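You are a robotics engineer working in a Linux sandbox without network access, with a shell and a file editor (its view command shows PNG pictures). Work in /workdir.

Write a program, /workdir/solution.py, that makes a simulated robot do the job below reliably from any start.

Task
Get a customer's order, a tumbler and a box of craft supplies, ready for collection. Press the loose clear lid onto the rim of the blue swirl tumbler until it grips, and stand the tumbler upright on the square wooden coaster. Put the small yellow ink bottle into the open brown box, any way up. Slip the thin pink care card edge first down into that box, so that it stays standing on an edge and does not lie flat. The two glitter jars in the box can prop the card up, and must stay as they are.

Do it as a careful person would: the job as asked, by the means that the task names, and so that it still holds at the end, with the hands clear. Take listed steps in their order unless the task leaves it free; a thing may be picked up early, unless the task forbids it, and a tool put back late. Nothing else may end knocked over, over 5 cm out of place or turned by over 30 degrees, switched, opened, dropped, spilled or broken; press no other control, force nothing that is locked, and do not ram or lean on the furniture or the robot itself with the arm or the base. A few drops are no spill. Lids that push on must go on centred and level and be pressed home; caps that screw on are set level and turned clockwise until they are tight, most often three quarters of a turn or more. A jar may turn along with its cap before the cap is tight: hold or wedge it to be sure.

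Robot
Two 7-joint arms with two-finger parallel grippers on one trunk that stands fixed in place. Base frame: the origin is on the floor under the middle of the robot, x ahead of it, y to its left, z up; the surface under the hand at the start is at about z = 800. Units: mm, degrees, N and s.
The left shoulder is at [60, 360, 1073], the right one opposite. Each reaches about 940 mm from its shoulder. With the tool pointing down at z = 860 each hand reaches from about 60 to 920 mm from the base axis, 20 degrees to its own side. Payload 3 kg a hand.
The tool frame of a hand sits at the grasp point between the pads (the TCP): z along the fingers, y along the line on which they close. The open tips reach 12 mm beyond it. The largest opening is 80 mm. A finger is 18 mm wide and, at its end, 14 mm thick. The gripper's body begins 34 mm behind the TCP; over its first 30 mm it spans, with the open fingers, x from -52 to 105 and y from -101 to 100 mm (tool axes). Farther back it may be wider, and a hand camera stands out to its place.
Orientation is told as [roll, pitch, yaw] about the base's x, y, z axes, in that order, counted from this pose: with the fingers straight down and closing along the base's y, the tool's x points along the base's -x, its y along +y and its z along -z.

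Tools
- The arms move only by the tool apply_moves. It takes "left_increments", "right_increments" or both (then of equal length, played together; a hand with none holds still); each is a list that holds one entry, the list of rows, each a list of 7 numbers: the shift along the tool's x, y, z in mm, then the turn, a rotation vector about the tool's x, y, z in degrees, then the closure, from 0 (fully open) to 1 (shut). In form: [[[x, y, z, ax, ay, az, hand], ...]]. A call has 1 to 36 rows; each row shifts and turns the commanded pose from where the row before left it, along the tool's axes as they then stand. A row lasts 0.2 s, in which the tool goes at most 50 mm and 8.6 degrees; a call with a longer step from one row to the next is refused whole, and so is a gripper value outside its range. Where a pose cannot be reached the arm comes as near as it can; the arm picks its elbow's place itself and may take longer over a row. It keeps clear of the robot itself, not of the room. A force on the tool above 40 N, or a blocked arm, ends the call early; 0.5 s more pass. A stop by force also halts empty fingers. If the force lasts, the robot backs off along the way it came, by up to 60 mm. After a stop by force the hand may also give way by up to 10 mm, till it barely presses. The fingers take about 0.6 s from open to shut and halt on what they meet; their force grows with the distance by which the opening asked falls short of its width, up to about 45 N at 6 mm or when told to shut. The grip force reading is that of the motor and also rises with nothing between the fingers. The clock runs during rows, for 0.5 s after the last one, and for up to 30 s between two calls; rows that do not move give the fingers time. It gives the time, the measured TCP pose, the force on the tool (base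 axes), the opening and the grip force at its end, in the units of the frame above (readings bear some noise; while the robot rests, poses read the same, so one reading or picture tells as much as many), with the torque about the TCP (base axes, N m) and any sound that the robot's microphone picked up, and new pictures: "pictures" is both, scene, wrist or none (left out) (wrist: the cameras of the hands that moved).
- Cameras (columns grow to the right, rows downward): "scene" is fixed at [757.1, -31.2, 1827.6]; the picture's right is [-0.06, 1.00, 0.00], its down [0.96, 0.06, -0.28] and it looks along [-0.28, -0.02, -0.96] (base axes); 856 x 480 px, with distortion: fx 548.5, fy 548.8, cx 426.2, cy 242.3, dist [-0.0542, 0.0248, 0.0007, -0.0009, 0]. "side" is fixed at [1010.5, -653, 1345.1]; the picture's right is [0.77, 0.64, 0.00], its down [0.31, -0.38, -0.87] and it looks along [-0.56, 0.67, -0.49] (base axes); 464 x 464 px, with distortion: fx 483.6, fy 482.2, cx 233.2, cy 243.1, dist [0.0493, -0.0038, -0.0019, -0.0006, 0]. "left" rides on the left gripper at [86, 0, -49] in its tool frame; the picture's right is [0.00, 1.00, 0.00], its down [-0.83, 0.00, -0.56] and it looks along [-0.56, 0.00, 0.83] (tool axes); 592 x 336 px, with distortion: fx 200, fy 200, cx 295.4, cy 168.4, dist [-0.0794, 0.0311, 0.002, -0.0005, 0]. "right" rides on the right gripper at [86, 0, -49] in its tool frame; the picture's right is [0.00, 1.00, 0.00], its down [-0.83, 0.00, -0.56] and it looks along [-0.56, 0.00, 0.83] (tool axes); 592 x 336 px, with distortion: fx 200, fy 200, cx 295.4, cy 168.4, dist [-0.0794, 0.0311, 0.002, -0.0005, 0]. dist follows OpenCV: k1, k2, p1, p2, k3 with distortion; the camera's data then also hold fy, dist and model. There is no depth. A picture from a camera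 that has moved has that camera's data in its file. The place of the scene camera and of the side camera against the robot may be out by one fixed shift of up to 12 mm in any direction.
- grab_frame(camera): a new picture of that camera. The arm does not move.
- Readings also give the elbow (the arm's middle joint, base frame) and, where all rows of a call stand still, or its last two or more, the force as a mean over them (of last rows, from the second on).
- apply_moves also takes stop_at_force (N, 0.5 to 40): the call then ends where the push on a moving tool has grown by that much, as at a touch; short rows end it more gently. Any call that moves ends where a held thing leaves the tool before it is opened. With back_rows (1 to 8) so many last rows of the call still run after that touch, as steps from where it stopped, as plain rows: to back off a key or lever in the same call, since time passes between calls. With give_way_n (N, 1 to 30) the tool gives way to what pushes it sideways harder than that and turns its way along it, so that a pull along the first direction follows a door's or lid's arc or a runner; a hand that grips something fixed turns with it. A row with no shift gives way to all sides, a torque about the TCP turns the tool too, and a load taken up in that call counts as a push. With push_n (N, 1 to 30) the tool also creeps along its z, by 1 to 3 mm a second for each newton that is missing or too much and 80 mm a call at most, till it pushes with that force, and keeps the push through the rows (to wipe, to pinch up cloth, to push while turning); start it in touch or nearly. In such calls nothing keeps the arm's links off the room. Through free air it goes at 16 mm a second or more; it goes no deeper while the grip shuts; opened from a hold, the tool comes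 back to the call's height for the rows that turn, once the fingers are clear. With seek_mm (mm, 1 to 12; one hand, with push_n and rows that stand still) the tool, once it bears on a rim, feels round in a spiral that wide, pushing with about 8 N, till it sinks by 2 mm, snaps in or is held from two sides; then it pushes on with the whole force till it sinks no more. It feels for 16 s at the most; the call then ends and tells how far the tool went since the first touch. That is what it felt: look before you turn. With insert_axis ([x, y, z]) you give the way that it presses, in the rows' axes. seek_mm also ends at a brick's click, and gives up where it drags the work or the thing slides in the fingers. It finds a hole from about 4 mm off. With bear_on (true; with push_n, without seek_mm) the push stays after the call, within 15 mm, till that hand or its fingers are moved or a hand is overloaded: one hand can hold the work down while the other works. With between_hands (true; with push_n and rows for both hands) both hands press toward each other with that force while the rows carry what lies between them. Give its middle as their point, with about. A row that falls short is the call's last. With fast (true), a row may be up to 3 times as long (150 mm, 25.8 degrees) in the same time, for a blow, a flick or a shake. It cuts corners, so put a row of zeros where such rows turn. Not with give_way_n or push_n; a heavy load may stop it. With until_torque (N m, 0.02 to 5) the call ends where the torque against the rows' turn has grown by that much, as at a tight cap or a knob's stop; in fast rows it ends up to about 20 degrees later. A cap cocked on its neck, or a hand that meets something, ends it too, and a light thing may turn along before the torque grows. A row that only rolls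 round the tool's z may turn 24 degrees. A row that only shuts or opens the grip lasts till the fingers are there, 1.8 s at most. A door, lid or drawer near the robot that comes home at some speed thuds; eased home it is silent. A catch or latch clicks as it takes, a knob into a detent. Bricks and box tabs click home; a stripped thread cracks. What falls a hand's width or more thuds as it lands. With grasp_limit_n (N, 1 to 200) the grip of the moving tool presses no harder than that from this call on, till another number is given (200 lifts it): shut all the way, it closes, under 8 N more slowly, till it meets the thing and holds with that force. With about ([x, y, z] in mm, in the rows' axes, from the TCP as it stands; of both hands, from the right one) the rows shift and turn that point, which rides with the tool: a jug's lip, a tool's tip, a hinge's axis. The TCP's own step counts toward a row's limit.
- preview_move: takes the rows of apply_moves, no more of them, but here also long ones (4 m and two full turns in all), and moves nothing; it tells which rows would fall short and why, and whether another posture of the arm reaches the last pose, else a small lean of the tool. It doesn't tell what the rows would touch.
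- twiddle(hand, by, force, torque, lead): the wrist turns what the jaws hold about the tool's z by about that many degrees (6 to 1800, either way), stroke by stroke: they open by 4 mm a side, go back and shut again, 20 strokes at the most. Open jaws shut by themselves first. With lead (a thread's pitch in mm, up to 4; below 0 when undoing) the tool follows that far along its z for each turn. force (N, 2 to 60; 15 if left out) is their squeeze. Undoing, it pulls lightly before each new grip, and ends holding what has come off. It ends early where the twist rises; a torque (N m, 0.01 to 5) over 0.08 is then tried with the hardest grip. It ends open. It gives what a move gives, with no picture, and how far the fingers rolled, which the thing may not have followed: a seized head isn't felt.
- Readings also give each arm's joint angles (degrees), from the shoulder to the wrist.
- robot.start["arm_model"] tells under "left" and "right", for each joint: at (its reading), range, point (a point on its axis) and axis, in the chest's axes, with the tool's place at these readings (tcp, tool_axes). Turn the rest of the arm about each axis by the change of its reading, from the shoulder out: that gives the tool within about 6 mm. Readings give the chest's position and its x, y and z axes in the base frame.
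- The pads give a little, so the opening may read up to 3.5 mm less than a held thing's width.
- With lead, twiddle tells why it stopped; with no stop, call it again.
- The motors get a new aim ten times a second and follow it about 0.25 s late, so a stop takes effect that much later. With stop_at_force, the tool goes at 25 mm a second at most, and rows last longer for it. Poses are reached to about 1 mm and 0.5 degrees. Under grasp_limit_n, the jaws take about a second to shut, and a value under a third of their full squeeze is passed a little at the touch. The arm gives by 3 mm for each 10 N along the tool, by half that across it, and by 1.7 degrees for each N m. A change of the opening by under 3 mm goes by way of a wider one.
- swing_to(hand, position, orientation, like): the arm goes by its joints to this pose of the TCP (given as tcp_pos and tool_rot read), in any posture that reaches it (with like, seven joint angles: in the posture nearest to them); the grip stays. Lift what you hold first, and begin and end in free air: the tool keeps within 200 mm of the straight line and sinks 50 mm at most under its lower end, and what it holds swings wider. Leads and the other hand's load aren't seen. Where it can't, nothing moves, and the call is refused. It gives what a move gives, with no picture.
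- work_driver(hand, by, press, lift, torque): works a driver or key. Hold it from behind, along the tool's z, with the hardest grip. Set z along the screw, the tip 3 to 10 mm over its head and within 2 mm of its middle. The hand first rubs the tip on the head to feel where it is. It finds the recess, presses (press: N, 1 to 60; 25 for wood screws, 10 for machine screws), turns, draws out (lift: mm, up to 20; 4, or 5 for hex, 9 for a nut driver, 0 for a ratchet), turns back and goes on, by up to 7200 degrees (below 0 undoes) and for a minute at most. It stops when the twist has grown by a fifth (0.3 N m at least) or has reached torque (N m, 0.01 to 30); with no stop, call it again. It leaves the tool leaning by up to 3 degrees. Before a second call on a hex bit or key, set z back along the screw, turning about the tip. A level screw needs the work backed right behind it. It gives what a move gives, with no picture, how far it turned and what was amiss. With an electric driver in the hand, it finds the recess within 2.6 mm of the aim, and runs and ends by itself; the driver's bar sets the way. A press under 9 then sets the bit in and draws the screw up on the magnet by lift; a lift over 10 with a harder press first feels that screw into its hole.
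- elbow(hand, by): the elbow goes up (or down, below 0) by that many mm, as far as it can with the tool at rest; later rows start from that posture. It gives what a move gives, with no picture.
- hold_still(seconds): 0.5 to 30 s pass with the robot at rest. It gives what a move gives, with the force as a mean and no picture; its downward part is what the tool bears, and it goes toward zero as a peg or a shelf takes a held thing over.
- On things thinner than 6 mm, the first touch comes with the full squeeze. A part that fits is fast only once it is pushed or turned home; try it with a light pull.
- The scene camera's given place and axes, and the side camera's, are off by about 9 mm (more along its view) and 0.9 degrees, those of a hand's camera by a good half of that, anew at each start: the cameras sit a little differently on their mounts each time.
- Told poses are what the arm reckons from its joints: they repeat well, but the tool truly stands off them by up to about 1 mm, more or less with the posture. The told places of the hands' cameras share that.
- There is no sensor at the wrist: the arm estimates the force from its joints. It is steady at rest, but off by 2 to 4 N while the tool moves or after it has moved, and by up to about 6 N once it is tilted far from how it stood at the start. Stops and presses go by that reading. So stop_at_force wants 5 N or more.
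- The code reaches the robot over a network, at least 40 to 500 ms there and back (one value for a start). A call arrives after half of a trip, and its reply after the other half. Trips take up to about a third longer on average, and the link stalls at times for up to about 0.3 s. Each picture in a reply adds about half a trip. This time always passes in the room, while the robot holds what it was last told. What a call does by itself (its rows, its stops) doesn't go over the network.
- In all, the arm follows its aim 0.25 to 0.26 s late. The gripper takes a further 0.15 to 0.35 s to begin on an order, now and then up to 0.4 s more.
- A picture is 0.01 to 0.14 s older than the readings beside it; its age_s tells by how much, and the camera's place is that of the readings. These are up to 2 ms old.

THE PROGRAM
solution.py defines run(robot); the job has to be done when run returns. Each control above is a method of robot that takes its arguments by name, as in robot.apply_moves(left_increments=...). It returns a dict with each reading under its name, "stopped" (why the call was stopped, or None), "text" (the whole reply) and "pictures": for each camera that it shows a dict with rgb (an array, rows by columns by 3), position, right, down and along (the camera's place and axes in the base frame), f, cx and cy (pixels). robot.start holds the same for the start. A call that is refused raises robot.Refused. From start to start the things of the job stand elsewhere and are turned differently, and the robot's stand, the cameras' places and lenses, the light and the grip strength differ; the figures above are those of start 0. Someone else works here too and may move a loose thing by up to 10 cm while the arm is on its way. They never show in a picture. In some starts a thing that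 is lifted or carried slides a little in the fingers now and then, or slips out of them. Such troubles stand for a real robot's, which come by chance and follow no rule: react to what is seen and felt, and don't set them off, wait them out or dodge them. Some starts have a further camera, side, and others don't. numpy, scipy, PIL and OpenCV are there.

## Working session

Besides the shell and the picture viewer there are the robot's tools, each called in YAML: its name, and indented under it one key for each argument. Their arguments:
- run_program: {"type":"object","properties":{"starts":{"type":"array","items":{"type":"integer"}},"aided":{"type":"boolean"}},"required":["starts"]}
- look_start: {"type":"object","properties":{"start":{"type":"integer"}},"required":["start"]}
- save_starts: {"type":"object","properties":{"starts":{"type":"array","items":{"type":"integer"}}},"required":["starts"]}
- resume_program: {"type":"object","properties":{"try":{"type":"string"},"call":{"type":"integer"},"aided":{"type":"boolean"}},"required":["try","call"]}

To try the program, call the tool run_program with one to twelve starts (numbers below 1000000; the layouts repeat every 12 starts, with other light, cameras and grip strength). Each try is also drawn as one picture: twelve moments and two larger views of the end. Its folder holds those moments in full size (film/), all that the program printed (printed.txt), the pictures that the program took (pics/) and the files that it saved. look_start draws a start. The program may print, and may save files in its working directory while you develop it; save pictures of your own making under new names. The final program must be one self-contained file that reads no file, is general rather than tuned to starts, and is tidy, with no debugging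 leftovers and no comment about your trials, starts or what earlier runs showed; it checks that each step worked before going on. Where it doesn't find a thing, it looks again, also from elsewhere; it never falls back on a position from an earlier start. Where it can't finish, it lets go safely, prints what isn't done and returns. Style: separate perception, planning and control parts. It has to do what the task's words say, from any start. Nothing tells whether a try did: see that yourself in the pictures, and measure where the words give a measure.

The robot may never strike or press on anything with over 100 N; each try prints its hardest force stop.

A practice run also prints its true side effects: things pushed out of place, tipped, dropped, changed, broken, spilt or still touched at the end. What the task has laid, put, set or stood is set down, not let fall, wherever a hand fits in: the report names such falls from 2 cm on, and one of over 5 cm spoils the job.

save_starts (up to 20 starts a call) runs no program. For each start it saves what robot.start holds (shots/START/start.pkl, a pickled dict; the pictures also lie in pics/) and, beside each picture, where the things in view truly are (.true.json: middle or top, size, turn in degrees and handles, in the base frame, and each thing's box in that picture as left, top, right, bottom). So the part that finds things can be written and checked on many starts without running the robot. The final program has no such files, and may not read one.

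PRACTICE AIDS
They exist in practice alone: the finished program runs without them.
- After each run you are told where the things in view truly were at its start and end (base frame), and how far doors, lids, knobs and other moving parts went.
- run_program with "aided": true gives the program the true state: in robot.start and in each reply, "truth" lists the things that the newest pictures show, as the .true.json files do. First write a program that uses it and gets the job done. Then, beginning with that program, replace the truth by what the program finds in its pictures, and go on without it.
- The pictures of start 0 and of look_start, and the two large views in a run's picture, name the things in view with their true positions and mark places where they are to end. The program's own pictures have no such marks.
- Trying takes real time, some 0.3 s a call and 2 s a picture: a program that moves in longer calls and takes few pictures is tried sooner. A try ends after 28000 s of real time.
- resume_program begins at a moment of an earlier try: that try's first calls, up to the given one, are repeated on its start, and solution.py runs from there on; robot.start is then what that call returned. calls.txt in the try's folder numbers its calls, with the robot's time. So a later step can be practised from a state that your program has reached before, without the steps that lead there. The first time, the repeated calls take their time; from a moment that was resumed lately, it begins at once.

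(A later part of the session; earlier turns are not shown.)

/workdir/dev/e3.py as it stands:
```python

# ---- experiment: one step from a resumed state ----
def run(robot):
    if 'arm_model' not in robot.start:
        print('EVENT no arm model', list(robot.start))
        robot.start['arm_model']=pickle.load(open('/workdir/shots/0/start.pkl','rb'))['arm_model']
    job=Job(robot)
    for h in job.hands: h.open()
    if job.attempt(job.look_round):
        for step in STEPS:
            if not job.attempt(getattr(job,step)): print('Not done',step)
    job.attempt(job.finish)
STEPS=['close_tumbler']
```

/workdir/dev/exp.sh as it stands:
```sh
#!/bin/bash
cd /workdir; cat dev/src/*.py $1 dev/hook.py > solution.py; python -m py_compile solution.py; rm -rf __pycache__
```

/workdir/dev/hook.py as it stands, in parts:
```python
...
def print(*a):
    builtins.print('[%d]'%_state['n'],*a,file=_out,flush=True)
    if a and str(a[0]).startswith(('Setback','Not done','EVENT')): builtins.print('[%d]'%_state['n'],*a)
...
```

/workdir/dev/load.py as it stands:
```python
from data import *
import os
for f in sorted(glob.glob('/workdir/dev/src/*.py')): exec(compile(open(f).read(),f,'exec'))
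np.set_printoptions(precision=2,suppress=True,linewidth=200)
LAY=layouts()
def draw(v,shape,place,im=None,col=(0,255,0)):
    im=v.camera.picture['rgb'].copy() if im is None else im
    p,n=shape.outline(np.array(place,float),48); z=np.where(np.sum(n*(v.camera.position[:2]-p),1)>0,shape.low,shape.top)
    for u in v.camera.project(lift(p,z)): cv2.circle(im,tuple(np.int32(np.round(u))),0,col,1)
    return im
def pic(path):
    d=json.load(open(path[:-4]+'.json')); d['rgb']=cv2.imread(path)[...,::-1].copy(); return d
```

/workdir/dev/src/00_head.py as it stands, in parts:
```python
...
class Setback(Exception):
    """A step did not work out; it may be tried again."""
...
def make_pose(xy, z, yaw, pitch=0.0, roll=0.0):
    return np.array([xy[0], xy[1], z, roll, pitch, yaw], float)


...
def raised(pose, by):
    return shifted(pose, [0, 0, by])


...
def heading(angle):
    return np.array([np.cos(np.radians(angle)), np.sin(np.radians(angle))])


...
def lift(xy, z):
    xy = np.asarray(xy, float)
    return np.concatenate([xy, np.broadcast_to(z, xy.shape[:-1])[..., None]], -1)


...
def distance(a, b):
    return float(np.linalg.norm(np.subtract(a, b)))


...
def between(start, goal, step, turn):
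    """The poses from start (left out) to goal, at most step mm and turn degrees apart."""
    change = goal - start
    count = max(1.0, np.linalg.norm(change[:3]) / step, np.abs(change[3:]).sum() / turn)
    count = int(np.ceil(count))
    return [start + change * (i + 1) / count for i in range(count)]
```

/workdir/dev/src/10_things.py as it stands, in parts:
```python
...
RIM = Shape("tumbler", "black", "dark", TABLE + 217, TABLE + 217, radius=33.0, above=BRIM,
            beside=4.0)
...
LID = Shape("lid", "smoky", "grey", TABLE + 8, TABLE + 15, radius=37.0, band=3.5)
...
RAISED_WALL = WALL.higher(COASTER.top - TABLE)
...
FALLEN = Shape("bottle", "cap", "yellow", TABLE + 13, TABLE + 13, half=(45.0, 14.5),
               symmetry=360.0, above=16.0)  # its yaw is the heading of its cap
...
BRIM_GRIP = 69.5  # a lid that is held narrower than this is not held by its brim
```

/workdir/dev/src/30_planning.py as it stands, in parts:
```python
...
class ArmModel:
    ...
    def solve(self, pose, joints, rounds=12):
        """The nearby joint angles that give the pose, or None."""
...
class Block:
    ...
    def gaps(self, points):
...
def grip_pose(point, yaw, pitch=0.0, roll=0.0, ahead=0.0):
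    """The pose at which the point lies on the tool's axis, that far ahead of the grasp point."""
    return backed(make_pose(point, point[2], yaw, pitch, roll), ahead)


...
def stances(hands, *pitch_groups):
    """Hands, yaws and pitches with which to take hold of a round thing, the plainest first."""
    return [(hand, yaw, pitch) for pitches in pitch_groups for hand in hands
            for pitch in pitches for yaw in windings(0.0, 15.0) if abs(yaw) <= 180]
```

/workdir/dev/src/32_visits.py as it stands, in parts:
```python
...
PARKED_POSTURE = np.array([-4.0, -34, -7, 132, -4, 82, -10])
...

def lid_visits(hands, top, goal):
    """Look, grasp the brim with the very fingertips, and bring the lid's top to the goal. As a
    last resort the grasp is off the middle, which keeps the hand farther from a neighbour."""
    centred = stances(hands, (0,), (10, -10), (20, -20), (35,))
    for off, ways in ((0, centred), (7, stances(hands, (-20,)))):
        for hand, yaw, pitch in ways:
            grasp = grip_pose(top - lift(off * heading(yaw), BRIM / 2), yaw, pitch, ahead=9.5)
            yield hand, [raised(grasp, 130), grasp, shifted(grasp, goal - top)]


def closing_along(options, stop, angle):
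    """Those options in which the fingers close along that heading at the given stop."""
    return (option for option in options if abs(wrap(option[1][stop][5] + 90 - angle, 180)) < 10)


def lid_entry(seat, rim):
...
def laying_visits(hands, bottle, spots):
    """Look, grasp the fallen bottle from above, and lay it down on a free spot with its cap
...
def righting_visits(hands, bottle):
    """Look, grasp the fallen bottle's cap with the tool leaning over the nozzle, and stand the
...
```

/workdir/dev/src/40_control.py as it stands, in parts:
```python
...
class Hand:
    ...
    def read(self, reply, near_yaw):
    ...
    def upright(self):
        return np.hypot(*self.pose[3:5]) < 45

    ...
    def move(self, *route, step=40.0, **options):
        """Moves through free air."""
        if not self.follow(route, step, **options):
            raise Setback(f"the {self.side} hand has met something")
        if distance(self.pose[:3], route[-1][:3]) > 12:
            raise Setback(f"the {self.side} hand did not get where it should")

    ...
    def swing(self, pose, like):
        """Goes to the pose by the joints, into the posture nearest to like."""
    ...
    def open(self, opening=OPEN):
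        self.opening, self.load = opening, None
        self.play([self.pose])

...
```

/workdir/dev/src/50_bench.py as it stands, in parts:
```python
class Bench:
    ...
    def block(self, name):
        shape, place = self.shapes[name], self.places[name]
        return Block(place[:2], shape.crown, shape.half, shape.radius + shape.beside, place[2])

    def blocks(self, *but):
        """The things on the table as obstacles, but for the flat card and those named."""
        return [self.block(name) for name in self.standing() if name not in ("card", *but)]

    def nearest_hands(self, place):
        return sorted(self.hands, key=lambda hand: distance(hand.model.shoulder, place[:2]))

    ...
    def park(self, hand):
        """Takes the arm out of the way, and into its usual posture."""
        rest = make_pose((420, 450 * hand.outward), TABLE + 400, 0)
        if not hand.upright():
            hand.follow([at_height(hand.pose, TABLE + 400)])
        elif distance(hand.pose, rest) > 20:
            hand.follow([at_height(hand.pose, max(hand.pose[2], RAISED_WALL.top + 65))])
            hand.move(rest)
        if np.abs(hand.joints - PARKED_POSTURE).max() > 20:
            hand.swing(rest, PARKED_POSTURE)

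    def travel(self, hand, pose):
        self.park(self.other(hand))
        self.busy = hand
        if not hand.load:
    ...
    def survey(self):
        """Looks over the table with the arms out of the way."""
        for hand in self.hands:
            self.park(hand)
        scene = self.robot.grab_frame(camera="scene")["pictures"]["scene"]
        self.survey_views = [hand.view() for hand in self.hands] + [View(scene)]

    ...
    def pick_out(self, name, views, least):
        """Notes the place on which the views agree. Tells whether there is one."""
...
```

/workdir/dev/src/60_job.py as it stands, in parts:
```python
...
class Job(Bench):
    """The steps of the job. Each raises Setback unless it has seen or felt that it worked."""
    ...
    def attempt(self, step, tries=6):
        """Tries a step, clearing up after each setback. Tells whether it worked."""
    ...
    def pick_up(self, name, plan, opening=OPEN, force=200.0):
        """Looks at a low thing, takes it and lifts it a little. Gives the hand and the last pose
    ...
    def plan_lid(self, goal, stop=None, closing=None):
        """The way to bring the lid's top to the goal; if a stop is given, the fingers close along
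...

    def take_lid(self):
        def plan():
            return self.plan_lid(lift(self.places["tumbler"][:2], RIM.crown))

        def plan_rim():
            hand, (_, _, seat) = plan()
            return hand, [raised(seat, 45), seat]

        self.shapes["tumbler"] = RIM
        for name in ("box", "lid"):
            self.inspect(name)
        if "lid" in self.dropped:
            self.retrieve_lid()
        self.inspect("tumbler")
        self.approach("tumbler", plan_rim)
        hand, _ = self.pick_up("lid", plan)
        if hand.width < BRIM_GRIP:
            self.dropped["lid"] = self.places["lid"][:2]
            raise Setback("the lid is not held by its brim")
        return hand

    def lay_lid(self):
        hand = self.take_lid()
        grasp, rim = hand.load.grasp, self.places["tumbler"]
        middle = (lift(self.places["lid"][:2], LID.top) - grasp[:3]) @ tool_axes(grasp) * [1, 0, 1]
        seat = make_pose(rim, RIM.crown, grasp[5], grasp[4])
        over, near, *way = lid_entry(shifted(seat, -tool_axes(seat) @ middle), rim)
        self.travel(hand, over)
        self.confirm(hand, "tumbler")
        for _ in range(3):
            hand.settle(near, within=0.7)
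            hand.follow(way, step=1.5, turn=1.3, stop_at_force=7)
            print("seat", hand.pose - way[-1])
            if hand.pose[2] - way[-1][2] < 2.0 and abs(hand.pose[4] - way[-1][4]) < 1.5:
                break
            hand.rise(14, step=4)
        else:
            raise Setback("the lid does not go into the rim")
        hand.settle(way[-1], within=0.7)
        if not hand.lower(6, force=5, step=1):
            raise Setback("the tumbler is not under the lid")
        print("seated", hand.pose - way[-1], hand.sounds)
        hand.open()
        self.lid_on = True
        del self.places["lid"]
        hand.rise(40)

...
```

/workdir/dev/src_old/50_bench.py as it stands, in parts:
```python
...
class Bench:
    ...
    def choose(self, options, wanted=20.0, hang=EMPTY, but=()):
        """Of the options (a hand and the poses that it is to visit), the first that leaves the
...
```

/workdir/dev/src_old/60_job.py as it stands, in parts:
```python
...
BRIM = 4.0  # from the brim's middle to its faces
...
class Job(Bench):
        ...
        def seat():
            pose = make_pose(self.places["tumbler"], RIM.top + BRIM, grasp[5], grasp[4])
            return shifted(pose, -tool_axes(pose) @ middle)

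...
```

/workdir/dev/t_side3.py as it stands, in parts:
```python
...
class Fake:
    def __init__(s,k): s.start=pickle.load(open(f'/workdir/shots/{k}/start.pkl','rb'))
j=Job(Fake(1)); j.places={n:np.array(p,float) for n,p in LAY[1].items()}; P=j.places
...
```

```bash
cd /workdir/dev && cat > fake.py <<'E'
from load import *
import time
class Fake:
    def __init__(s,k): s.start=pickle.load(open(f'/workdir/shots/{k}/start.pkl','rb'))
def put(h,p):
    for q in between(h.pose,p,60,20): h.joints=h.model.solve(q,h.joints,40)
    h.pose=p
def job(k):
    j=Job(Fake(k)); j.places={n:np.array(p,float) for n,p in LAY[k].items()}
    for h in j.hands: put(h,make_pose((420,450*h.outward),1200,0))
    return j
def tr(name,f):
    t=time.time()
    try: h,st=f(); print('  ',name,h.side,' '.join(str(np.round(s).astype(int)) for s in st[-2:]),'%.1fs'%(time.time()-t))
    except Setback as e: print('  ',name,'FAIL',e,'%.1fs'%(time.time()-t))
E
cat > t_lidmap.py <<'E'
from fake import *
for k in (7,0,3):
    j=job(k); P=j.places; home=P['lid'][:2].copy(); print(k,P['tumbler'],P['box'])
    for a in range(0,360,45):
        P['lid']=np.r_[P['tumbler'][:2]+72*heading(a+22),0]
        if j.block('box').gaps(lift([P['lid'][:2]],0.))[0]<37: continue
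        tr(f'tumb {a+22}',lambda:j.plan_lid(lift(home,LID.top)))
    for d in ((-88,0),(-88,-80),(0,-163),(88,0)):
        P['lid']=np.r_[P['box'][:2]+d,0]
        tr(f'box {d}',lambda:j.plan_lid(lift(home,LID.top)))
E
python t_lidmap.py
```

```text
7 [ 592. -340.   -3.] [750. -50. -90.]
   tumb 22 FAIL no way to reach the place was found 0.2s
   tumb 67 FAIL no way to reach the place was found 0.2s
   tumb 112 left [ 560 -264  820    0  -20  -60] [ 585 -141  820    0  -20  -60] 0.3s
   tumb 157 right [ 516 -309  820    0  -20  -15] [ 580 -147  820    0  -20  -15] 0.3s
   tumb 202 right [ 515 -370  820    0  -20   15] [ 580 -153  820    0  -20   15] 0.3s
   tumb 247 FAIL no way to reach the place was found 0.3s
   tumb 292 FAIL no way to reach the place was found 0.3s
   tumb 337 FAIL no way to reach the place was found 0.2s
   box (-88, 0) right [652 -50 820   0 -20   0] [ 580 -150  820    0  -20    0] 0.3s
   box (-88, -80) right [ 652 -130  820    0  -20    0] [ 580 -150  820    0  -20    0] 0.3s
   box (0, -163) right [ 750 -216  820    0  -20   90] [ 590 -153  820    0  -20   90] 0.3s
   box (88, 0) FAIL no way to reach the place was found 0.2s
0 [ 591. -220.  148.] [750.   0. -90.]
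   tumb 22 FAIL no way to reach the place was found 0.2s
   tumb 67 FAIL no way to reach the place was found 0.2s
   tumb 112 left [ 559 -144  820    0  -20  -60] [585 -91 820   0 -20 -60] 0.3s
   tumb 157 left [ 516 -187  820    0  -20  -30] [581 -95 820   0 -20 -30] 0.3s
   tumb 202 FAIL no way to reach the place was found 0.2s
   tumb 247 FAIL no way to reach the place was found 0.2s
   tumb 292 FAIL no way to reach the place was found 0.2s
   tumb 337 FAIL no way to reach the place was found 0.2s
   box (-88, 0) FAIL no way to reach the place was found 0.2s
   box (-88, -80) FAIL no way to reach the place was found 0.2s
   box (0, -163) FAIL no way to reach the place was found 0.2s
   box (88, 0) FAIL no way to reach the place was found 0.2s
3 [ 546. -286.   21.] [700. -50. -90.]
   tumb 22 FAIL no way to reach the place was found 0.2s
   tumb 67 FAIL no way to reach the place was found 0.2s
   tumb 112 left [ 514 -210  820    0  -20  -60] [ 535 -141  820    0  -20  -60] 0.3s
   tumb 157 right [ 470 -255  820    0  -20  -15] [ 530 -147  820    0  -20  -15] 0.3s
   tumb 202 FAIL no way to reach the place was found 0.2s
   tumb 247 FAIL no way to reach the place was found 0.2s
   tumb 292 FAIL no way to reach the place was found 0.2s
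   tumb 337 FAIL no way to reach the place was found 0.2s
   box (-88, 0) right [602 -47 820   0 -20 -15] [ 530 -147  820    0  -20  -15] 0.2s
   box (-88, -80) left [ 602 -127  820    0  -20  -15] [ 530 -147  820    0  -20  -15] 0.3s
   box (0, -163) FAIL no way to reach the place was found 0.2s
   box (88, 0) FAIL no way to reach the place was found 0.2s
```

```bash
cd /workdir/dev && python - <<'E'
p='src/32_visits.py'; s=open(p).read()
old=s[s.index('def lid_visits'):s.index('def closing_along')]
new='''def lid_visits(hands, top, goal):
    """Look, grasp the brim with the very fingertips, and bring the lid's top to the goal. As a
    last resort the grasp is off the middle, which keeps the hand farther from a neighbour."""
    def grip(point, yaw, pitch, off):
        return grip_pose(point - lift(off * heading(yaw), BRIM / 2), yaw, pitch, ahead=9.5)

    for hand, yaw, pitch in stances(hands, (0,), (10, -10), (20, -20), (35,)):
        grasp = grip(top, yaw, pitch, 0)
        yield hand, [raised(grasp, 130), grasp, grip(goal, yaw, pitch, 0)]
    for (hand, yaw, pitch), last in itertools.product(stances(hands, (-20,)), (0, 45, -45, 90, -90)):
        grasp = grip(top, yaw, pitch, 8)
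        yield hand, [raised(grasp, 130), grasp, grip(goal, last, pitch, 8)]


'''
s=s.replace(old,new); open(p,'w').write(s)
p='src/60_job.py'; s=open(p).read()
s=s.replace('''        hand, _ = self.pick_up("lid", plan)
        if hand.width < BRIM_GRIP:
            self.dropped["lid"] = self.places["lid"][:2]
            raise Setback("the lid is not held by its brim")
        return hand
''','''        hand, seat = self.pick_up("lid", plan)
        if hand.width < BRIM_GRIP:
            self.dropped["lid"] = self.places["lid"][:2]
            raise Setback("the lid is not held by its brim")
        return hand, seat[5]
''')
s=s.replace("        hand = self.take_lid()\n","        hand, yaw = self.take_lid()\n").replace("make_pose(rim, RIM.crown, grasp[5], grasp[4])","make_pose(rim, RIM.crown, yaw, grasp[4])")
s=s.replace('''    def take_lid(self):
''','''    def take_lid(self):
        """Gives the hand, and the yaw at which it is to lay the lid on the tumbler."""
''')
open(p,'w').write(s)
E
python t_lidmap.py
```

```text
7 [ 592. -340.   -3.] [750. -50. -90.]
   tumb 22 FAIL no way to reach the place was found 0.6s
   tumb 67 FAIL no way to reach the place was found 0.5s
   tumb 112 left [ 559 -264  820    0  -20  -60] [ 579 -150  820    0  -20    0] 0.8s
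   tumb 157 right [ 515 -309  820    0  -20  -15] [ 579 -150  820    0  -20    0] 0.6s
   tumb 202 right [ 514 -370  820    0  -20   15] [ 579 -150  820    0  -20    0] 0.4s
   tumb 247 FAIL no way to reach the place was found 0.8s
   tumb 292 FAIL no way to reach the place was found 0.6s
   tumb 337 FAIL no way to reach the place was found 0.7s
   box (-88, 0) right [651 -50 820   0 -20   0] [ 579 -150  820    0  -20    0] 0.2s
   box (-88, -80) right [ 651 -130  820    0  -20    0] [ 579 -150  820    0  -20    0] 0.2s
   box (0, -163) right [ 753 -224  820    0  -20  105] [ 579 -150  820    0  -20    0] 0.8s
   box (88, 0) FAIL no way to reach the place was found 0.4s
0 [ 591. -220.  148.] [750.   0. -90.]
   tumb 22 FAIL no way to reach the place was found 0.4s
   tumb 67 FAIL no way to reach the place was found 0.4s
   tumb 112 left [ 558 -144  820    0  -20  -60] [582 -92 820   0 -20 -45] 0.6s
   tumb 157 left [ 514 -189  820    0  -20  -15] [582 -92 820   0 -20 -45] 0.6s
   tumb 202 left [ 513 -250  820    0  -20   15] [582 -92 820   0 -20 -45] 0.6s
   tumb 247 FAIL no way to reach the place was found 0.6s
   tumb 292 FAIL no way to reach the place was found 0.6s
   tumb 337 FAIL no way to reach the place was found 0.7s
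   box (-88, 0) left [651   0 820   0 -20   0] [582 -92 820   0 -20 -45] 0.5s
   box (-88, -80) left [651 -77 820   0 -20 -15] [582 -92 820   0 -20 -45] 0.5s
   box (0, -163) right [ 756 -173  820    0  -20  120] [582 -92 820   0 -20 -45] 0.4s
   box (88, 0) FAIL no way to reach the place was found 0.4s
3 [ 546. -286.   21.] [700. -50. -90.]
   tumb 22 FAIL no way to reach the place was found 0.4s
   tumb 67 FAIL no way to reach the place was found 0.4s
   tumb 112 left [ 513 -210  820    0  -20  -60] [ 532 -142  820    0  -20  -45] 0.6s
   tumb 157 left [ 469 -255  820    0  -20  -15] [ 532 -142  820    0  -20  -45] 0.6s
   tumb 202 left [ 468 -313  820    0  -20    0] [ 532 -142  820    0  -20  -45] 0.6s
   tumb 247 FAIL no way to reach the place was found 0.6s
   tumb 292 FAIL no way to reach the place was found 0.4s
   tumb 337 FAIL no way to reach the place was found 0.7s
   box (-88, 0) left [601 -50 820   0 -20   0] [ 532 -142  820    0  -20  -45] 0.5s
   box (-88, -80) left [ 601 -130  820    0  -20    0] [ 532 -142  820    0  -20  -45] 0.6s
   box (0, -163) right [ 706 -223  820    0  -20  120] [ 532 -142  820    0  -20  -45] 0.6s
   box (88, 0) FAIL no way to reach the place was found 0.4s
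```

```bash
cd /workdir/dev && sed -i "s/    for h in job.hands: h.open()/    for h in job.hands: h.open()\n    job.homes.update(HOMES); job.dropped.update(DROPPED)/" e3.py && cat >> e3.py <<'E'
HOMES={'lid':np.array([590.,-150])}; DROPPED={'lid':np.array([590.,-340])}
E
./exp.sh dev/e3.py
```

```text
(no output)
```

resume_program:
  try: "028_start55"
  call: 67
  aided: true

```text
start 55: the program ran to its end; ended at 414 s after 173 calls; force stops 0; side effects: none; picture: runs/031_start55/film.png
truly, at the start (base frame, mm): blue swirl tumbler middle [592.0, -340.0, 908.0], turned -3.0 degrees; wooden coaster middle [714.0, -461.0, 806.0], turned -164.0 degrees; yellow ink bottle middle [670.0, 190.0, 843.0], turned 0.0 degrees; packing box middle [750.0, -50.0, 844.0], turned -90.0 degrees; care card middle [552.0, 242.0, 801.0], turned -30.0 degrees; gift carton top [750.0, -50.0, 804.0], turned -90.0 degrees; ink bottle cap middle [811.0, -401.0, 873.0], turned -71.0 degrees; ink bottle cap middle [811.0, -458.0, 873.0], turned -70.0 degrees; ink bottle cap middle [670.0, 190.0, 873.0], turned 0.0 degrees; ink bottle cap middle [815.0, -346.0, 873.0], turned -86.0 degrees; ink bottle cap middle [813.0, -519.0, 873.0], turned -89.0 degrees; lid middle [750.0, -5.0, 887.0], turned -90.0 degrees; tumbler lid middle [590.0, -150.0, 807.0], turned -90.0 degrees; teal ink bottle middle [811.0, -401.0, 843.0], turned -71.0 degrees
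truly, at the end (base frame, mm): blue swirl tumbler middle [593.0, -344.0, 908.0], turned -4.0 degrees; wooden coaster middle [714.0, -461.0, 806.0], turned -164.0 degrees; yellow ink bottle middle [670.0, 190.0, 843.0], turned 0.0 degrees; packing box middle [750.0, -50.0, 844.0], turned -90.0 degrees; care card middle [552.0, 242.0, 801.0], turned -30.0 degrees; gift carton top [750.0, -50.0, 804.0], turned -90.0 degrees; tumbler lid middle [593.0, -344.0, 1016.0], turned -52.0 degrees
truly, parts that move: turner switch turns from -12 (shut) to 12 (open) degrees: -12 at the start, -12 to -12 on the way, -12 at the end; drive socket turns from 0 (shut) to 360 (open) degrees: 0 at the start, 0 to 0 on the way, 0 at the end
```

```bash
cd /workdir && awk -F'[][]' '$2>=45' runs/031_start55/trace.txt | cut -c1-150 | grep -v "stopped: stopped in row" | grep -v "at \(left\|right\)"
```

```text
[49]    pick lid 3 False true [ 564. -274.  807.  130.  180.]
[52]    pick lid 4 False true [ 564. -274.  807.  130.  180.]
[55]    pick lid 5 ('smoky', 815.0, array([ 562.2, -275.8,    0. ])) true [ 564. -274.  807.  130.  180.]
[58]    see lid smoky 815.0 (array([ 563.8, -274.4,    0. ]), 'q 0.76', 'err', array([-0.2, -0.4]))
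[63]    see lid smoky 815.0 (array([ 563. , -270.6,    0. ]), 'q 0.73', 'err', array([-1. ,  3.4]))
[70]       true lid [ 565. -276.  808.  131.  179.]  in left [-11.4  -1.1  18.4] w 61.0
[72]       true tumbler [ 593. -344.  908.   -4.    0.]  in left [-107.5  -10.2  -33.9] w 61.0
[72]       true lid [ 565. -276.  826.  131.  179.]  in left [-11.   -0.7  18.4] w 61.0
[73]       true lid [ 595. -150.  832. -169.  178.]  in left [-10.6   0.1  18.4] w 61.0
[74]       true lid [ 595. -150.  808. -169.  179.]  in left [-10.9  -0.1  18.7] w 61.0
[82] edge Edge(point=array([ 500.9, -150. ]), inward=np.float64(0.5))
[85]    see lid smoky 815.0 (array([ 591.1, -150.5,    0. ]), 'q 0.84', 'err', array([-3.9, -0.5]))
[96]       true lid [ 596. -150.  826. -169.  180.]  in right [-10.3   0.2  18.6] w 61.0
[97]       true lid [ 512. -146.  831.  -80.  179.]  in right [-10.3  -0.5  18.6] w 61.0
[98]       true lid [ 511. -146.  808.  -79.  180.]  in right [-10.7  -0.1  18. ] w 61.0
[99]       true lid [ 513. -146.  807.  -78.  180.]  in right [-10.4  -2.1  18.9] w 80.1
[106]       true lid [ 513. -146.  809.  -78.  176.]  in right [-6.2 -2.4 29.2] w 14.6
[108]       true lid [ 513. -146.  848.  -78.  176.]  in right [-6.1 -1.4 28.6] w 14.6
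[109]       true lid [ 466. -129.  959.  -78.  177.]  in right [-6.  -1.6 29.2] w 14.6
[110]       true lid [ 462. -140.  955.   39.    3.]  in right [-5.6 -2.  28.9] w 14.6
[111]       true lid [ 509. -156.  826.   39.    2.]  in right [-5.6 -1.3 29.5] w 14.6
[112]       true lid [ 509. -156.  817.   39.    2.]  in right [-5.  -1.1 29.2] w 14.6
[113]       true lid [ 509. -156.  808.   39.    2.]  in right [-6.2 -1.7 28.6] w 14.6
[114]       true lid [ 509. -155.  807.   38.    0.]  in right [-5.4 -2.6 28.2] w 45.4
[128]       true lid [ 510. -156.  808.   38.    0.]  in right [-1.7  0.3 13.7] w 72.2
[130]       true lid [ 511. -157.  827.   38.    0.]  in right [-1.2 -0.2 13.9] w 72.2
[131]       true lid [ 585. -150.  834.  -51.    1.]  in right [-1.7 -0.3 13.6] w 72.2
[132]       true lid [ 584. -150.  808.  -52.    1.]  in right [-1.1  0.1 13.7] w 72.2
[138]    see tumbler black 1017.0 (array([ 592.9, -343.9,    0. ]), 'q 1.00', 'err', array([-0.1,  0.1]))
[141]    see tumbler black 1017.0 (array([ 592.8, -343.7,    0. ]), 'q 1.00', 'err', array([-0.2,  0.3]))
[144]    see lid smoky 815.0 (array([ 584.2, -150.3,    0. ]), 'q 0.72', 'err', array([ 0.2, -0.3]))
[148]    refit lid [-0.3  0.5  0. ] q 0.93 shown 1.00 borne 0.93 err [-0.1  0.2]
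[155]       true lid [ 584. -150.  828.  -52.    0.]  in right [ 0.1  0.4 12.2] w 72.5
[156]       true lid [ 590. -344. 1052.  -52.   13.]  in right [-0.7 -0.3 12.9] w 72.5
[158]    refit tumbler [ 0.2  0.4 -0. ] q 0.00 shown 0.09 borne 1.00 err [0.  0.8]
[159]       true lid [ 589. -344. 1040.  -52.   13.]  in right [-0.3  0.3 12.3] w 72.5
[160]       true lid [ 594. -344. 1019.  -52.    0.]  in right [-0.5 -0.4 13. ] w 72.5
[160] seat [ 0.4 -0.  -0.3  0.4 -0.1 -0.2]
[162] seated [ 0.5  0.4 -2.  -0.1  0.  -0.2] 
[168] press height 0.10000000000013642 
[169]       true lid [ 594. -344. 1017.  -52.    0.]  in right [-0.4  0.2 19.4] w 0.0
[169]        apply_moves stopped: None heard: snap
[169] pressed [-1.   0.2 14.7] snap
[173] END {'tumbler': array([ 593., -344.,  908.,   -4.,    0.]), 'coaster': array([ 714., -461.,  806., -164.,    0.]), 'bottle': array([670., 190., 
```

```bash
cd /workdir && for f in runs/02[0-9]_start*/trace.txt; do grep -H "true bottle" $f | awk '{ if ($0 ~ /(8[6-9]|9[0-4])\.\] *$/) print }' | head -1; done | cut -c1-150
```

```text
runs/023_start41/trace.txt:[135]       true bottle [669.  15. 817.  -5.  91.] 
runs/025_start50/trace.txt:[126]       true bottle [710. 254. 814. -93.  91.] 
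runs/026_start56/trace.txt:[263]       true bottle [756. 241. 814.  52.  91.] 
```

```bash
cd /workdir/dev && cat > mk_resume.py <<'E'
"""usage: mk_resume.py RUN 'steps' 'extra python' -> e4.py"""
from load import *
import sys
V=pickle.load(open(f'/workdir/runs/{sys.argv[1]}/views.pkl','rb'))
ms=[]
for v in V:
    p=v['pic']; A=np.array([p['right'],p['down'],p['along']]).T
    m=np.r_[A.T@(v['position']-p['position']),Rotation.from_matrix(A.T@v['axes']).as_rotvec(degrees=True)]
    if np.abs(m[:3]).max()>0.05 and not any(np.abs(m-o).max()<0.05 for o in ms): ms.append(m)
print(ms)
open('e4.py','w').write(f'''
def run(robot):
    job=Job(robot)
    for h,m in zip(job.hands,{[m.tolist() for m in ms[:2]]}): h.mount=np.array(m)
    {sys.argv[3]}
    for h in job.hands: h.open()
    job.survey()
    for name in job.shapes: job.pick_out(name,job.survey_views,0.8)
    print(job.places)
    for step in {sys.argv[2].split()}:
        if not job.attempt(getattr(job,step)): print('Not done',step)
    job.attempt(job.finish)
''')
E
grep "true" ../runs/025_start50/trace.txt | awk '{print $3}' | sort | uniq -c; grep END ../runs/025_start50/trace.txt | cut -c1-500;  awk -F'[][]' '$2>=122 && $2<=130' ../runs/025_start50/trace.txt | cut -c1-150; python -c "
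from load import *
print(LAY[2]); print(LAY[8])"; awk -F'[][]' '$2>=258 && $2<=266' ../runs/026_start56/trace.txt | cut -c1-150
```

```text
      2 bottle
     12 card
      7 lid
      5 tumbler
[399] END {'tumbler': array([ 540., -241.,  920.,   42.,    0.]), 'coaster': array([ 544., -240.,  806.,   -9.,    0.]), 'bottle': array([710., 254., 814., -93.,  91.]), 'box': array([700.,   0., 844., -90.,   0.]), 'card': array([675.,   2., 866.,   1., 103.]), 'lid': array([ 540., -241., 1028.,  -78.,    0.])}
[125]       true bottle [620. 240. 863.   0.   1.]  in left [ 0.2 -0.6 21.2] w 21.6
[126]       true bottle [710. 254. 814. -93.  91.] 
[126]        apply_moves stopped: stopped in row 7 (left hand): the held thing left the tool; the commanded pose is now the measured one heard: None
[126] EVENT None stopped in row 7 (left hand): the held thing left the tool; the commanded pose is now the measured one
[126] Setback: the bottle has slipped out of the left hand.
{'tumbler': (493.0, -403.0, 43.0), 'coaster': (544.0, -240.0, -9.0), 'bottle': (620.0, 240.0, 0.0), 'box': (700.0, 0.0, -90.0), 'card': (490.0, 187.0, -97.0), 'lid': (540.0, -100.0, 0)}
{'tumbler': (522.0, -212.0, 38.0), 'coaster': (657.0, -447.0, -123.0), 'bottle': (620.0, 240.0, 0.0), 'box': (700.0, 0.0, -90.0), 'card': (513.0, 231.0, -47.0), 'lid': (540.0, -100.0, 0)}
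[262]       true bottle [619. 240. 863.   0.   0.]  in left [-0.8 -0.7 20.5] w 21.6
[263]       true bottle [756. 241. 814.  52.  91.] 
[263]        apply_moves stopped: stopped in row 9 (left hand): the held thing left the tool; the commanded pose is now the measured one heard: thud
[263] EVENT thud stopped in row 9 (left hand): the held thing left the tool; the commanded pose is now the measured one
[263] Setback: the bottle has slipped out of the hand.
[264]       true bottle [ 789.  278.  814. -130.   91.] 
```

```bash
cd /workdir/dev && python mk_resume.py 025_start50 'pack_bottle' "job.shapes['tumbler']=RAISED_WALL; job.dropped['bottle']=np.array([630.,240]); job.homes.update(lid=np.array([540.,-100]),tumbler=np.array([493.,-403]),bottle=np.array([620.,240]))" && ./exp.sh dev/e4.py
```

```text
[array([ 4.86,  4.56, -0.38,  0.71, -0.09, -0.15]), array([ 0.82, -4.35, -4.25,  0.08,  0.03, -0.04])]
```

resume_program:
  try: "025_start50"
  call: 127
  aided: true

```text
start 50: the program ran to its end; ended at 604 s after 225 calls; force stops 2, the hardest at 42 N; side effects: none; picture: runs/032_start50/film.png
truly, at the start (base frame, mm): blue swirl tumbler middle [493.0, -403.0, 908.0], turned 43.0 degrees; wooden coaster middle [544.0, -240.0, 806.0], turned -9.0 degrees; yellow ink bottle middle [620.0, 240.0, 843.0], turned 0.0 degrees; packing box middle [700.0, 0.0, 844.0], turned -90.0 degrees; care card middle [490.0, 187.0, 801.0], turned -97.0 degrees; gift carton top [700.0, 0.0, 804.0], turned -90.0 degrees; lid middle [700.0, 45.0, 887.0], turned -90.0 degrees; ink bottle cap middle [620.0, 240.0, 873.0], turned 0.0 degrees; lid middle [700.0, -45.0, 887.0], turned -90.0 degrees; glitter jar middle [700.0, 45.0, 847.0], turned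 -90.0 degrees; glitter jar middle [700.0, -45.0, 847.0], turned -90.0 degrees; turner switch middle [900.0, 304.0, 941.0], turned to -12.0 degrees (shut -12.0, open 12.0); drive socket middle [900.0, 253.0, 896.0], turned to 0.0 degrees (shut 0.0, open 360.0); ink bottle cap middle [761.0, -351.0, 873.0], turned -71.0 degrees; turner arm middle [900.0, 95.0, 896.0], turned 90.0 degrees; ink bottle cap middle [765.0, -296.0, 873.0], turned -86.0 degrees
truly, at the end (base frame, mm): blue swirl tumbler middle [542.0, -243.0, 920.0], turned 38.0 degrees; wooden coaster middle [544.0, -241.0, 806.0], turned -9.0 degrees; yellow ink bottle middle [534.0, -100.0, 843.0], turned -135.0 degrees; packing box middle [700.0, 0.0, 844.0], turned -90.0 degrees; care card middle [490.0, 187.0, 801.0], turned -97.0 degrees; gift carton top [700.0, 0.0, 804.0], turned -90.0 degrees; tumbler lid middle [542.0, -243.0, 1028.0], turned -83.0 degrees
truly, parts that move: turner switch turns from -12 (shut) to 12 (open) degrees: -12 at the start, -12 to -12 on the way, -12 at the end; drive socket turns from 0 (shut) to 360 (open) degrees: 0 at the start, 0 to 0 on the way, 0 at the end
[49] EVENT None stopped in row 1 (left hand): the held thing left the tool; the commanded pose is now the measured one
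[49] Setback: the bottle has slipped out of the hand.
[73] Setback: the right hand has met something.
[83] Setback: the right hand has met something.
[103] Setback: the bottle has slipped out of the hand.
[149] Setback: the bottle has slipped out of the hand.
[220] Setback: the left arm cannot swing round: it found no way there; nothing moved.
[220] Not done pack_bottle
```

```bash
cd /workdir && cut -c1-190 runs/032_start50/trace.txt | sed 's/; the commanded pose.*//'
```

```text
[10]    pick tumbler 3 False true [ 540. -241.  920.   42.    0.]
[10]    pick lid 3 False true [ 540. -241. 1028.  -78.    0.]
[10]    pick coaster 3 False true [ 544. -240.  806.   -9.    0.]
[10]    pick bottle 3 ('cap', 813.0, array([710. , 254.2,  -0.6])) true [710. 254. 814. -93.  91.]
[10] {'box': array([702.2,   0.8, -89.8]), 'bottle': array([710. , 254.2,  -0.6]), 'card': array([487.5, 183.8,  82.3])}
[11]    at left [ 703.9    1.1 1048.3   -0.1    0.2    0.3] [20. 38. 14. 68. -9. 76. 34.]
[13]    see box brown 888.0 (array([700.1,  -0.6, -89.8]), 'q 1.00', 'err', array([ 0.1, -0.6]))
[14]    at left [709.5 254.2 973.8   0.2   0.    0.1] [ 1. 25. 10. 99. -5. 56. 13.]
[16]    see bottle cap 813.0 (array([712.7, 253.4,  -3.7]), 'q 1.00', 'err', array([ 2.7, -0.6]))
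[17]    at left [ 694.5  254.4  957.     0.    -0.1 -183.8] [ -25.   29.   38.  103.  -21.   55. -161.]
[19]    see bottle cap 813.0 (array([710.6, 253.1,  -3.7]), 'q 1.00', 'err', array([ 0.6, -0.9]))
[29]       true bottle [710. 254. 833. -94.  92.]  in left [17.   0.3  2.6] w 27.0
[30]       true bottle [561. -99. 944.  89.  91.]  in left [16.4  0.8  2.5] w 27.0
[31]       true bottle [ 562. -100.  840.   89.   92.]  in left [16.2  0.2  1.6] w 27.0
[31]    at left [ 578.2 -100.2  841.7    0.    -0.2    0.1] [ 32.  42.  11.  92. -10.  46.  48.]
[32]       true bottle [561. -99. 813.  90.  91.]  in left [16.6  0.8  2.6] w 27.0
[32]        apply_moves stopped: stopped in row 11 (left hand): the force on the tool changed by as much as was asked
[35]    at left [ 539.7  -99.   959.9   -0.2   -0.2 -179.9] [   8.   34.   42.   97.  -26.   59. -121.]
[37]    see bottle cap 813.0 (array([ 560.2, -100.5,  179.6]), 'q 1.00', 'err', array([-0.8, -0.5]))
[48]       true bottle [ 560. -103.  814.   88.   91.]  in left [ 3.2  2.8 33.8] w 15.3
[49]       true bottle [ 563. -101.  814.   88.   91.]  in left [ 4.2  1.  37.8] w 0.0
[49]        apply_moves stopped: stopped in row 1 (left hand): the held thing left the tool
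[49] EVENT None stopped in row 1 (left hand): the held thing left the tool
[49] Setback: the bottle has slipped out of the hand.
[50]       true bottle [ 564. -109.  814.   88.   91.]  in left [ 5.5  8.6 37. ] w 19.9
[55]    at right [ 700.    -1.  1047.4   -0.     0.1    0.1] [21. 37. 12. 69. -8. 75. 33.]
[57]    see box brown 888.0 (array([699.3,  -0. , -89.9]), 'q 1.00', 'err', array([-0.7, -0. ]))
[58]    at right [ 759.4  -60.3 1048.5    0.1    0.     0.1] [17. 45. 10. 56. -7. 80. 26.]
[63]    at left [ 758.6   60.8 1046.     0.1    0.1    0.1] [ 15.  45.  14.  56. -10.  80.  27.]
[72]    pick bottle 3 ('cap', 813.0, array([ 567.2, -118.7,  176.9])) true [ 564. -109.  814.   88.   91.]
[73]        apply_moves stopped: stopped in row 10 (right hand): the force on the tool passed its limit at 40 N (the readings are from after the stop)
[73] Setback: the right hand has met something.
[78]    at left [ 699.6   -0.7 1046.9    0.3    0.1   -0. ] [ 17.  38.  19.  69. -12.  76.  35.]
[80]    see box brown 888.0 (array([700. ,  -1. , -89.7]), 'q 1.00', 'err', array([ 0., -1.]))
[83]       true tumbler [ 537. -244.  921.   42.    2.] 
[83]       true lid [ 535. -248. 1029.  -78.    2.]  in right [ -6.7 -36.7  19.7] w 80.0
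[83]        apply_moves stopped: stopped in row 11 (right hand): the force on the tool passed its limit at 42 N (the readings are from after the stop)
[83] Setback: the right hand has met something.
[84]       true tumbler [ 540. -241.  920.   42.    0.] 
[84]       true lid [ 540. -241. 1028.  -78.    0.]  in right [-11.3 -29.2  22.4] w 80.0
[86]    at right [ 700.4   -0.7 1047.    -0.2   -0.2    0.4] [ 19.  37.  16.  69. -10.  75.  34.]
[88]    see box brown 888.0 (array([699.7,  -0.1, -89.8]), 'q 1.00', 'err', array([-0.3, -0.1]))
[89]       true tumbler [ 536. -246.  922.   42.    3.] 
[89]       true lid [ 533. -251. 1030.  -78.    3.] 
[89]    at right [ 566.4 -118.3  973.5    0.     0.1   -0. ] [  9.   9.  16. 122.  -4.  49.  28.]
[91]    see bottle cap 813.0 (array([ 564.6, -108. ,  177.9]), 'q 1.00', 'err', array([0.6, 1. ]))
[92]       true tumbler [ 540. -241.  920.   43.    0.] 
[92]       true lid [ 540. -241. 1028.  -78.    0.] 
[92]    at right [ 582.8 -108.9  956.6    0.4    0.1   -2.1] [ 10.  14.  16. 119.  -5.  48.  31.]
[94]    see bottle cap 813.0 (array([ 564.5, -107.8,  177.9]), 'q 1.00', 'err', array([0.5, 1.2]))
[103]       true tumbler [ 540. -241.  920.   42.    0.] 
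[103]       true lid [ 541. -242. 1029.  -78.    0.] 
[103] Setback: the bottle has slipped out of the hand.
[104]       true bottle [ 565. -112.  814.   91.   91.]  in right [18.3 -5.  25.7] w 19.9
[108]    at left [ 699.    -0.4 1045.7    0.1    0.3    0.1] [ 17.  38.  19.  69. -12.  76.  35.]
[110]    see box brown 888.0 (array([700. ,  -0.8, -89.7]), 'q 1.00', 'err', array([-0. , -0.8]))
[113]    at right [ 762.   -61.4 1047.6   -0.3   -0.1   -0. ] [18. 46. 10. 54. -7. 81. 26.]
[118]    at left [ 759.9   58.6 1047.9    0.     0.     0.1] [ 15.  46.  15.  55. -11.  81.  28.]
[127]    pick bottle 3 False true [ 565. -112.  814.   91.   91.]
[128]    at right [ 580.7  -47.  1099.4   -0.1    0.1    0.4] [ 12.  10.  20. 102.  -4.  69.  33.]
[130]    pick bottle 4 ('cap', 813.0, array([ 567.5, -121.9, -180. ])) true [ 565. -112.  814.   91.   91.]
[131]       true tumbler [ 537. -248.  922.   42.    4.] 
[131]       true lid [ 533. -254. 1030.  -78.    4.] 
[131]    at right [ 567.2 -121.9  973.2   -0.2    0.3    0. ] [  8.   9.  17. 122.  -4.  49.  28.]
[133]    see bottle cap 813.0 (array([ 565. , -111. , -179.7]), 'q 1.00', 'err', array([-0.,  1.]))
[134]       true tumbler [ 541. -242.  920.   40.    0.] 
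[134]       true lid [ 541. -242. 1028.  -80.    0.] 
[134]    at right [ 583.1 -110.4  956.6    0.2    0.2   -0. ] [  9.  14.  17. 119.  -5.  48.  29.]
[136]    see bottle cap 813.0 (array([ 564.9, -111.4, -179.2]), 'q 1.00', 'err', array([-0.1,  0.6]))
[139]       true lid [ 542. -245. 1029.  -80.    1.] 
[143]       true lid [ 542. -247. 1029.  -79.    1.] 
[145]       true lid [ 542. -245. 1029.  -79.    1.] 
[149]       true bottle [ 568. -111.  813.   92.   91.]  in right [16.1  0.5 26.2] w 0.1
[149] Setback: the bottle has slipped out of the hand.
[151]       true lid [ 541. -243. 1028.  -79.    0.] 
[152]    at right [ 700.8    0.5 1047.5    0.1    0.1    0.3] [ 19.  38.  16.  68. -10.  75.  34.]
[154]    see box brown 888.0 (array([699.6,   0.2, -89.9]), 'q 1.00', 'err', array([-0.4,  0.2]))
[155]    at right [ 759.4  -59.3 1048.4   -0.4   -0.1    0.2] [ 16.  45.  14.  55. -10.  81.  27.]
[160]    at left [ 759.4   61.1 1046.     0.1    0.2    0.3] [ 15.  45.  15.  56. -11.  80.  28.]
[169]    pick bottle 3 False true [ 568. -112.  813.   92.   91.]
[170]    at right [ 584.4  -51.6 1102.     0.5    0.1   -0. ] [  7.  10.  25. 102.  -4.  69.  33.]
[172]    pick bottle 4 ('cap', 813.0, array([ 572.5, -121.8, -179.2])) true [ 568. -112.  813.   92.   91.]
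[173]       true tumbler [ 539. -248.  922.   41.    3.] 
[173]       true lid [ 537. -253. 1030.  -79.    3.] 
[173]    at right [ 572.3 -121.7  973.9   -0.2   -0.     0.1] [  4.  10.  21. 122.  -5.  49.  28.]
[175]    see bottle cap 813.0 (array([ 567.4, -111.1, -178.5]), 'q 1.00', 'err', array([-0.6,  0.9]))
[176]       true tumbler [ 541. -243.  920.   41.    0.] 
[176]       true lid [ 541. -243. 1028.  -79.    0.] 
[176]    at right [ 585.6 -110.5  955.6   -0.2   -0.     1. ] [  5.  15.  21. 118.  -7.  48.  29.]
[178]    see bottle cap 813.0 (array([ 567.3, -110.6, -178.9]), 'q 1.00', 'err', array([-0.7,  1.4]))
[182]       true tumbler [ 542. -245.  921.   41.    1.] 
[182]       true lid [ 543. -248. 1029.  -79.    1.] 
[184]       true lid [ 543. -247. 1029.  -79.    1.] 
[186]       true lid [ 542. -251. 1029.  -78.    2.] 
[188]       true lid [ 542. -248. 1029.  -77.    1.] 
[190]       true tumbler [ 542. -248.  921.   43.    2.] 
[190]       true lid [ 543. -251. 1029.  -77.    2.] 
[192]       true bottle [ 567. -111.  834.   94.   92.]  in right [17.8 -0.2  1.5] w 27.1
[192]       true lid [ 542. -249. 1029.  -77.    1.] 
[193]       true tumbler [ 540. -245.  920.   43.    0.] 
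[193]       true bottle [ 561. -101.  839.   92.   91.]  in right [17.8 -0.6  2. ] w 27.1
[193]       true lid [ 540. -245. 1028.  -77.    0.] 
[193]    at right [ 578.8 -100.4  840.9   -0.4    0.2    0.1] [  8.  27.  18. 120. -15.  35.  37.]
[194]       true bottle [ 561. -100.  813.   92.   91.]  in right [17.8 -0.3  2.1] w 27.1
[194]        apply_moves stopped: stopped in row 11 (right hand): the force on the tool changed by as much as was asked
[199]    at left [ 539.1  -99.7  960.1    0.     0.  -180. ] [  29.   27.   17.   99.   -9.   56. -130.]
[201]    see bottle cap 813.0 (array([ 560.1, -101.1,  180. ]), 'q 1.00', 'err', array([-0.9, -1.1]))
[214]       true bottle [ 561. -100.  833.   91.   91.]  in left [16.3 -0.4 19. ] w 21.0
[215]       true tumbler [ 542. -243.  920.   38.    0.] 
[215]       true bottle [532. -94. 922. 177.  31.]  in left [16.2  0.7 19.6] w 21.0
[215]       true lid [ 542. -243. 1028.  -83.    0.] 
[216]       true bottle [ 539. -100.  870. -135.    6.]  in left [16.1  0.2 19.4] w 21.0
[216]    at left [ 536.5 -100.1  895.1   -0.2  -45.3    0.5] [106.  51. -59. 121.  10.   5.  58.]
[217]       true bottle [ 539. -100.  844. -135.    6.]  in left [15.4  0.2 19.4] w 21.0
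[217]        apply_moves stopped: stopped in row 11 (left hand): the force on the tool changed by as much as was asked
[218]       true bottle [ 534. -100.  843. -135.    0.]  in left [19.6  0.1 16.5] w 55.0
[220] Setback: the left arm cannot swing round: it found no way there; nothing moved.
[220] Not done pack_bottle
[224] END {'tumbler': array([ 542., -243.,  920.,   38.,    0.]), 'coaster': array([ 544., -241.,  806.,   -9.,    0.]), 'bottle': array([ 534., -100.,  843., -135.,    0.]), 'box': array([7
```

```bash
cd /workdir/dev && python - <<'E'
p='src/40_control.py'; s=open(p).read()
s=s.replace("return np.hypot(*self.pose[3:5]) < 45","return np.hypot(*self.pose[3:5]) < 60"); open(p,'w').write(s)
p='src/50_bench.py'; s=open(p).read()
s=s.replace('''            hand.swing(rest, PARKED_POSTURE)
''','''            try:
                hand.swing(rest, PARKED_POSTURE)
            except Setback:
                hand.move(rest)
'''); open(p,'w').write(s)
E
cat > t_right.py <<'E'
from fake import *
for k in range(12):
    j=job(k); P=j.places
    homes={n:P[n][:2].copy() for n in ('lid','tumbler','bottle')}
    P.pop('lid'); P['tumbler']=P['coaster']*[1,1,0]; j.shapes['tumbler']=RAISED_WALL; j.shapes['bottle']=FALLEN
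    out=[]
    for n,h in homes.items():
        P['bottle']=np.r_[h+[20,0],180.]
        try: hd,st=choose(righting_visits(j.nearest_hands(h),P['bottle']),j.blocks('bottle')); out.append(f'{n}:{hd.side[0]}{st[1][5]:.0f}/{st[2][5]:.0f}')
        except Setback: out.append(f'{n}:FAIL')
    res={}
    for d in ((90,14),(170,40),(0,0),(-80,0),(50,100),(-40,-100),(-100,-150)):
        for yaw in (0,60,120,180,240,300):
            P['bottle']=np.r_[homes['bottle']+d,yaw]
            spots=sorted(homes.values(),key=lambda xy:distance(xy,P['bottle'][:2]))
            try:
                hd,st=choose(laying_visits(j.nearest_hands(P['bottle']),P['bottle'],spots),j.blocks('bottle'),wanted=12)
                n=min(homes,key=lambda n:distance(homes[n],st[2][:2]))[0]
            except Setback: n='-'
            res[d]=res.get(d,'')+n
    print(k,out,list(res.values()),flush=True)
E
python t_right.py
```

```text
0 ['lid:r180/0', 'tumbler:FAIL', 'bottle:FAIL'] ['lllllb', 'bllllb', 'lllllb', 'lllllb', 'lllllb', 'b-ll-b', 'llllll']
1 ['lid:l-180/0', 'tumbler:r180/0', 'bottle:FAIL'] ['lllllb', 'lllllb', 'llltlb', 'llllll', 'lllllb', 'b-tt-b', 'llllll']
2 ['lid:FAIL', 'tumbler:FAIL', 'bottle:FAIL'] ['bbbbbb', 'bbbbbb', 'bbbbbb', 'tttttt', 'bbbbbb', 't-bt-b', 'tttttt']
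3 ['lid:l-180/0', 'tumbler:FAIL', 'bottle:r180/0'] ['lllllb', 'lllllb', 'llllll', 'llllll', 'lllllb', 't-ll-t', 'llllll']
4 ['lid:r180/0', 'tumbler:FAIL', 'bottle:FAIL'] ['lllllb', 'lllllb', 'lllllb', 'lllllb', 'lllllb', 'b-ll-b', 'llllll']
5 ['lid:r180/0', 'tumbler:FAIL', 'bottle:FAIL'] ['lllllb', 'lllllb', 'lllllb', 'lllllb', 'lllllb', 'b-ll-b', 'llllll']
6 ['lid:l-180/0', 'tumbler:FAIL', 'bottle:FAIL'] ['lllllb', 'lllllb', 'lllllb', 'llllll', 'lllllb', 'b-ll-b', 'llllll']
7 ['lid:r180/30', 'tumbler:FAIL', 'bottle:l-180/-30'] ['lllllb', 'lllllb', 'lllllb', 'llllll', 'lllllb', 't-ll-t', 'llllll']
8 ['lid:l-180/0', 'tumbler:r180/30', 'bottle:FAIL'] ['lllllt', 'lllllt', 'lllllt', 'llllll', 'lllllt', 't-ll-t', 'llllll']
9 ['lid:FAIL', 'tumbler:FAIL', 'bottle:FAIL'] ['bbbbbb', 'bbbbbb', 'bbbbbb', 'tbbbbb', 'bbbbbb', 'b-bb-b', 'bbbbbb']
10 ['lid:FAIL', 'tumbler:FAIL', 'bottle:FAIL'] ['bbbbbb', 'bbbbbb', 'bbbbbb', 'bbbbbb', 'bbbbbb', 't-bt-b', 'tttttt']
11 ['lid:FAIL', 'tumbler:FAIL', 'bottle:FAIL'] ['bbbbbb', 'bbbbbb', 'bbbbbb', 'bbbbbb', 'bbbbbb', 't-bb-b', 'tbbbbb']
```

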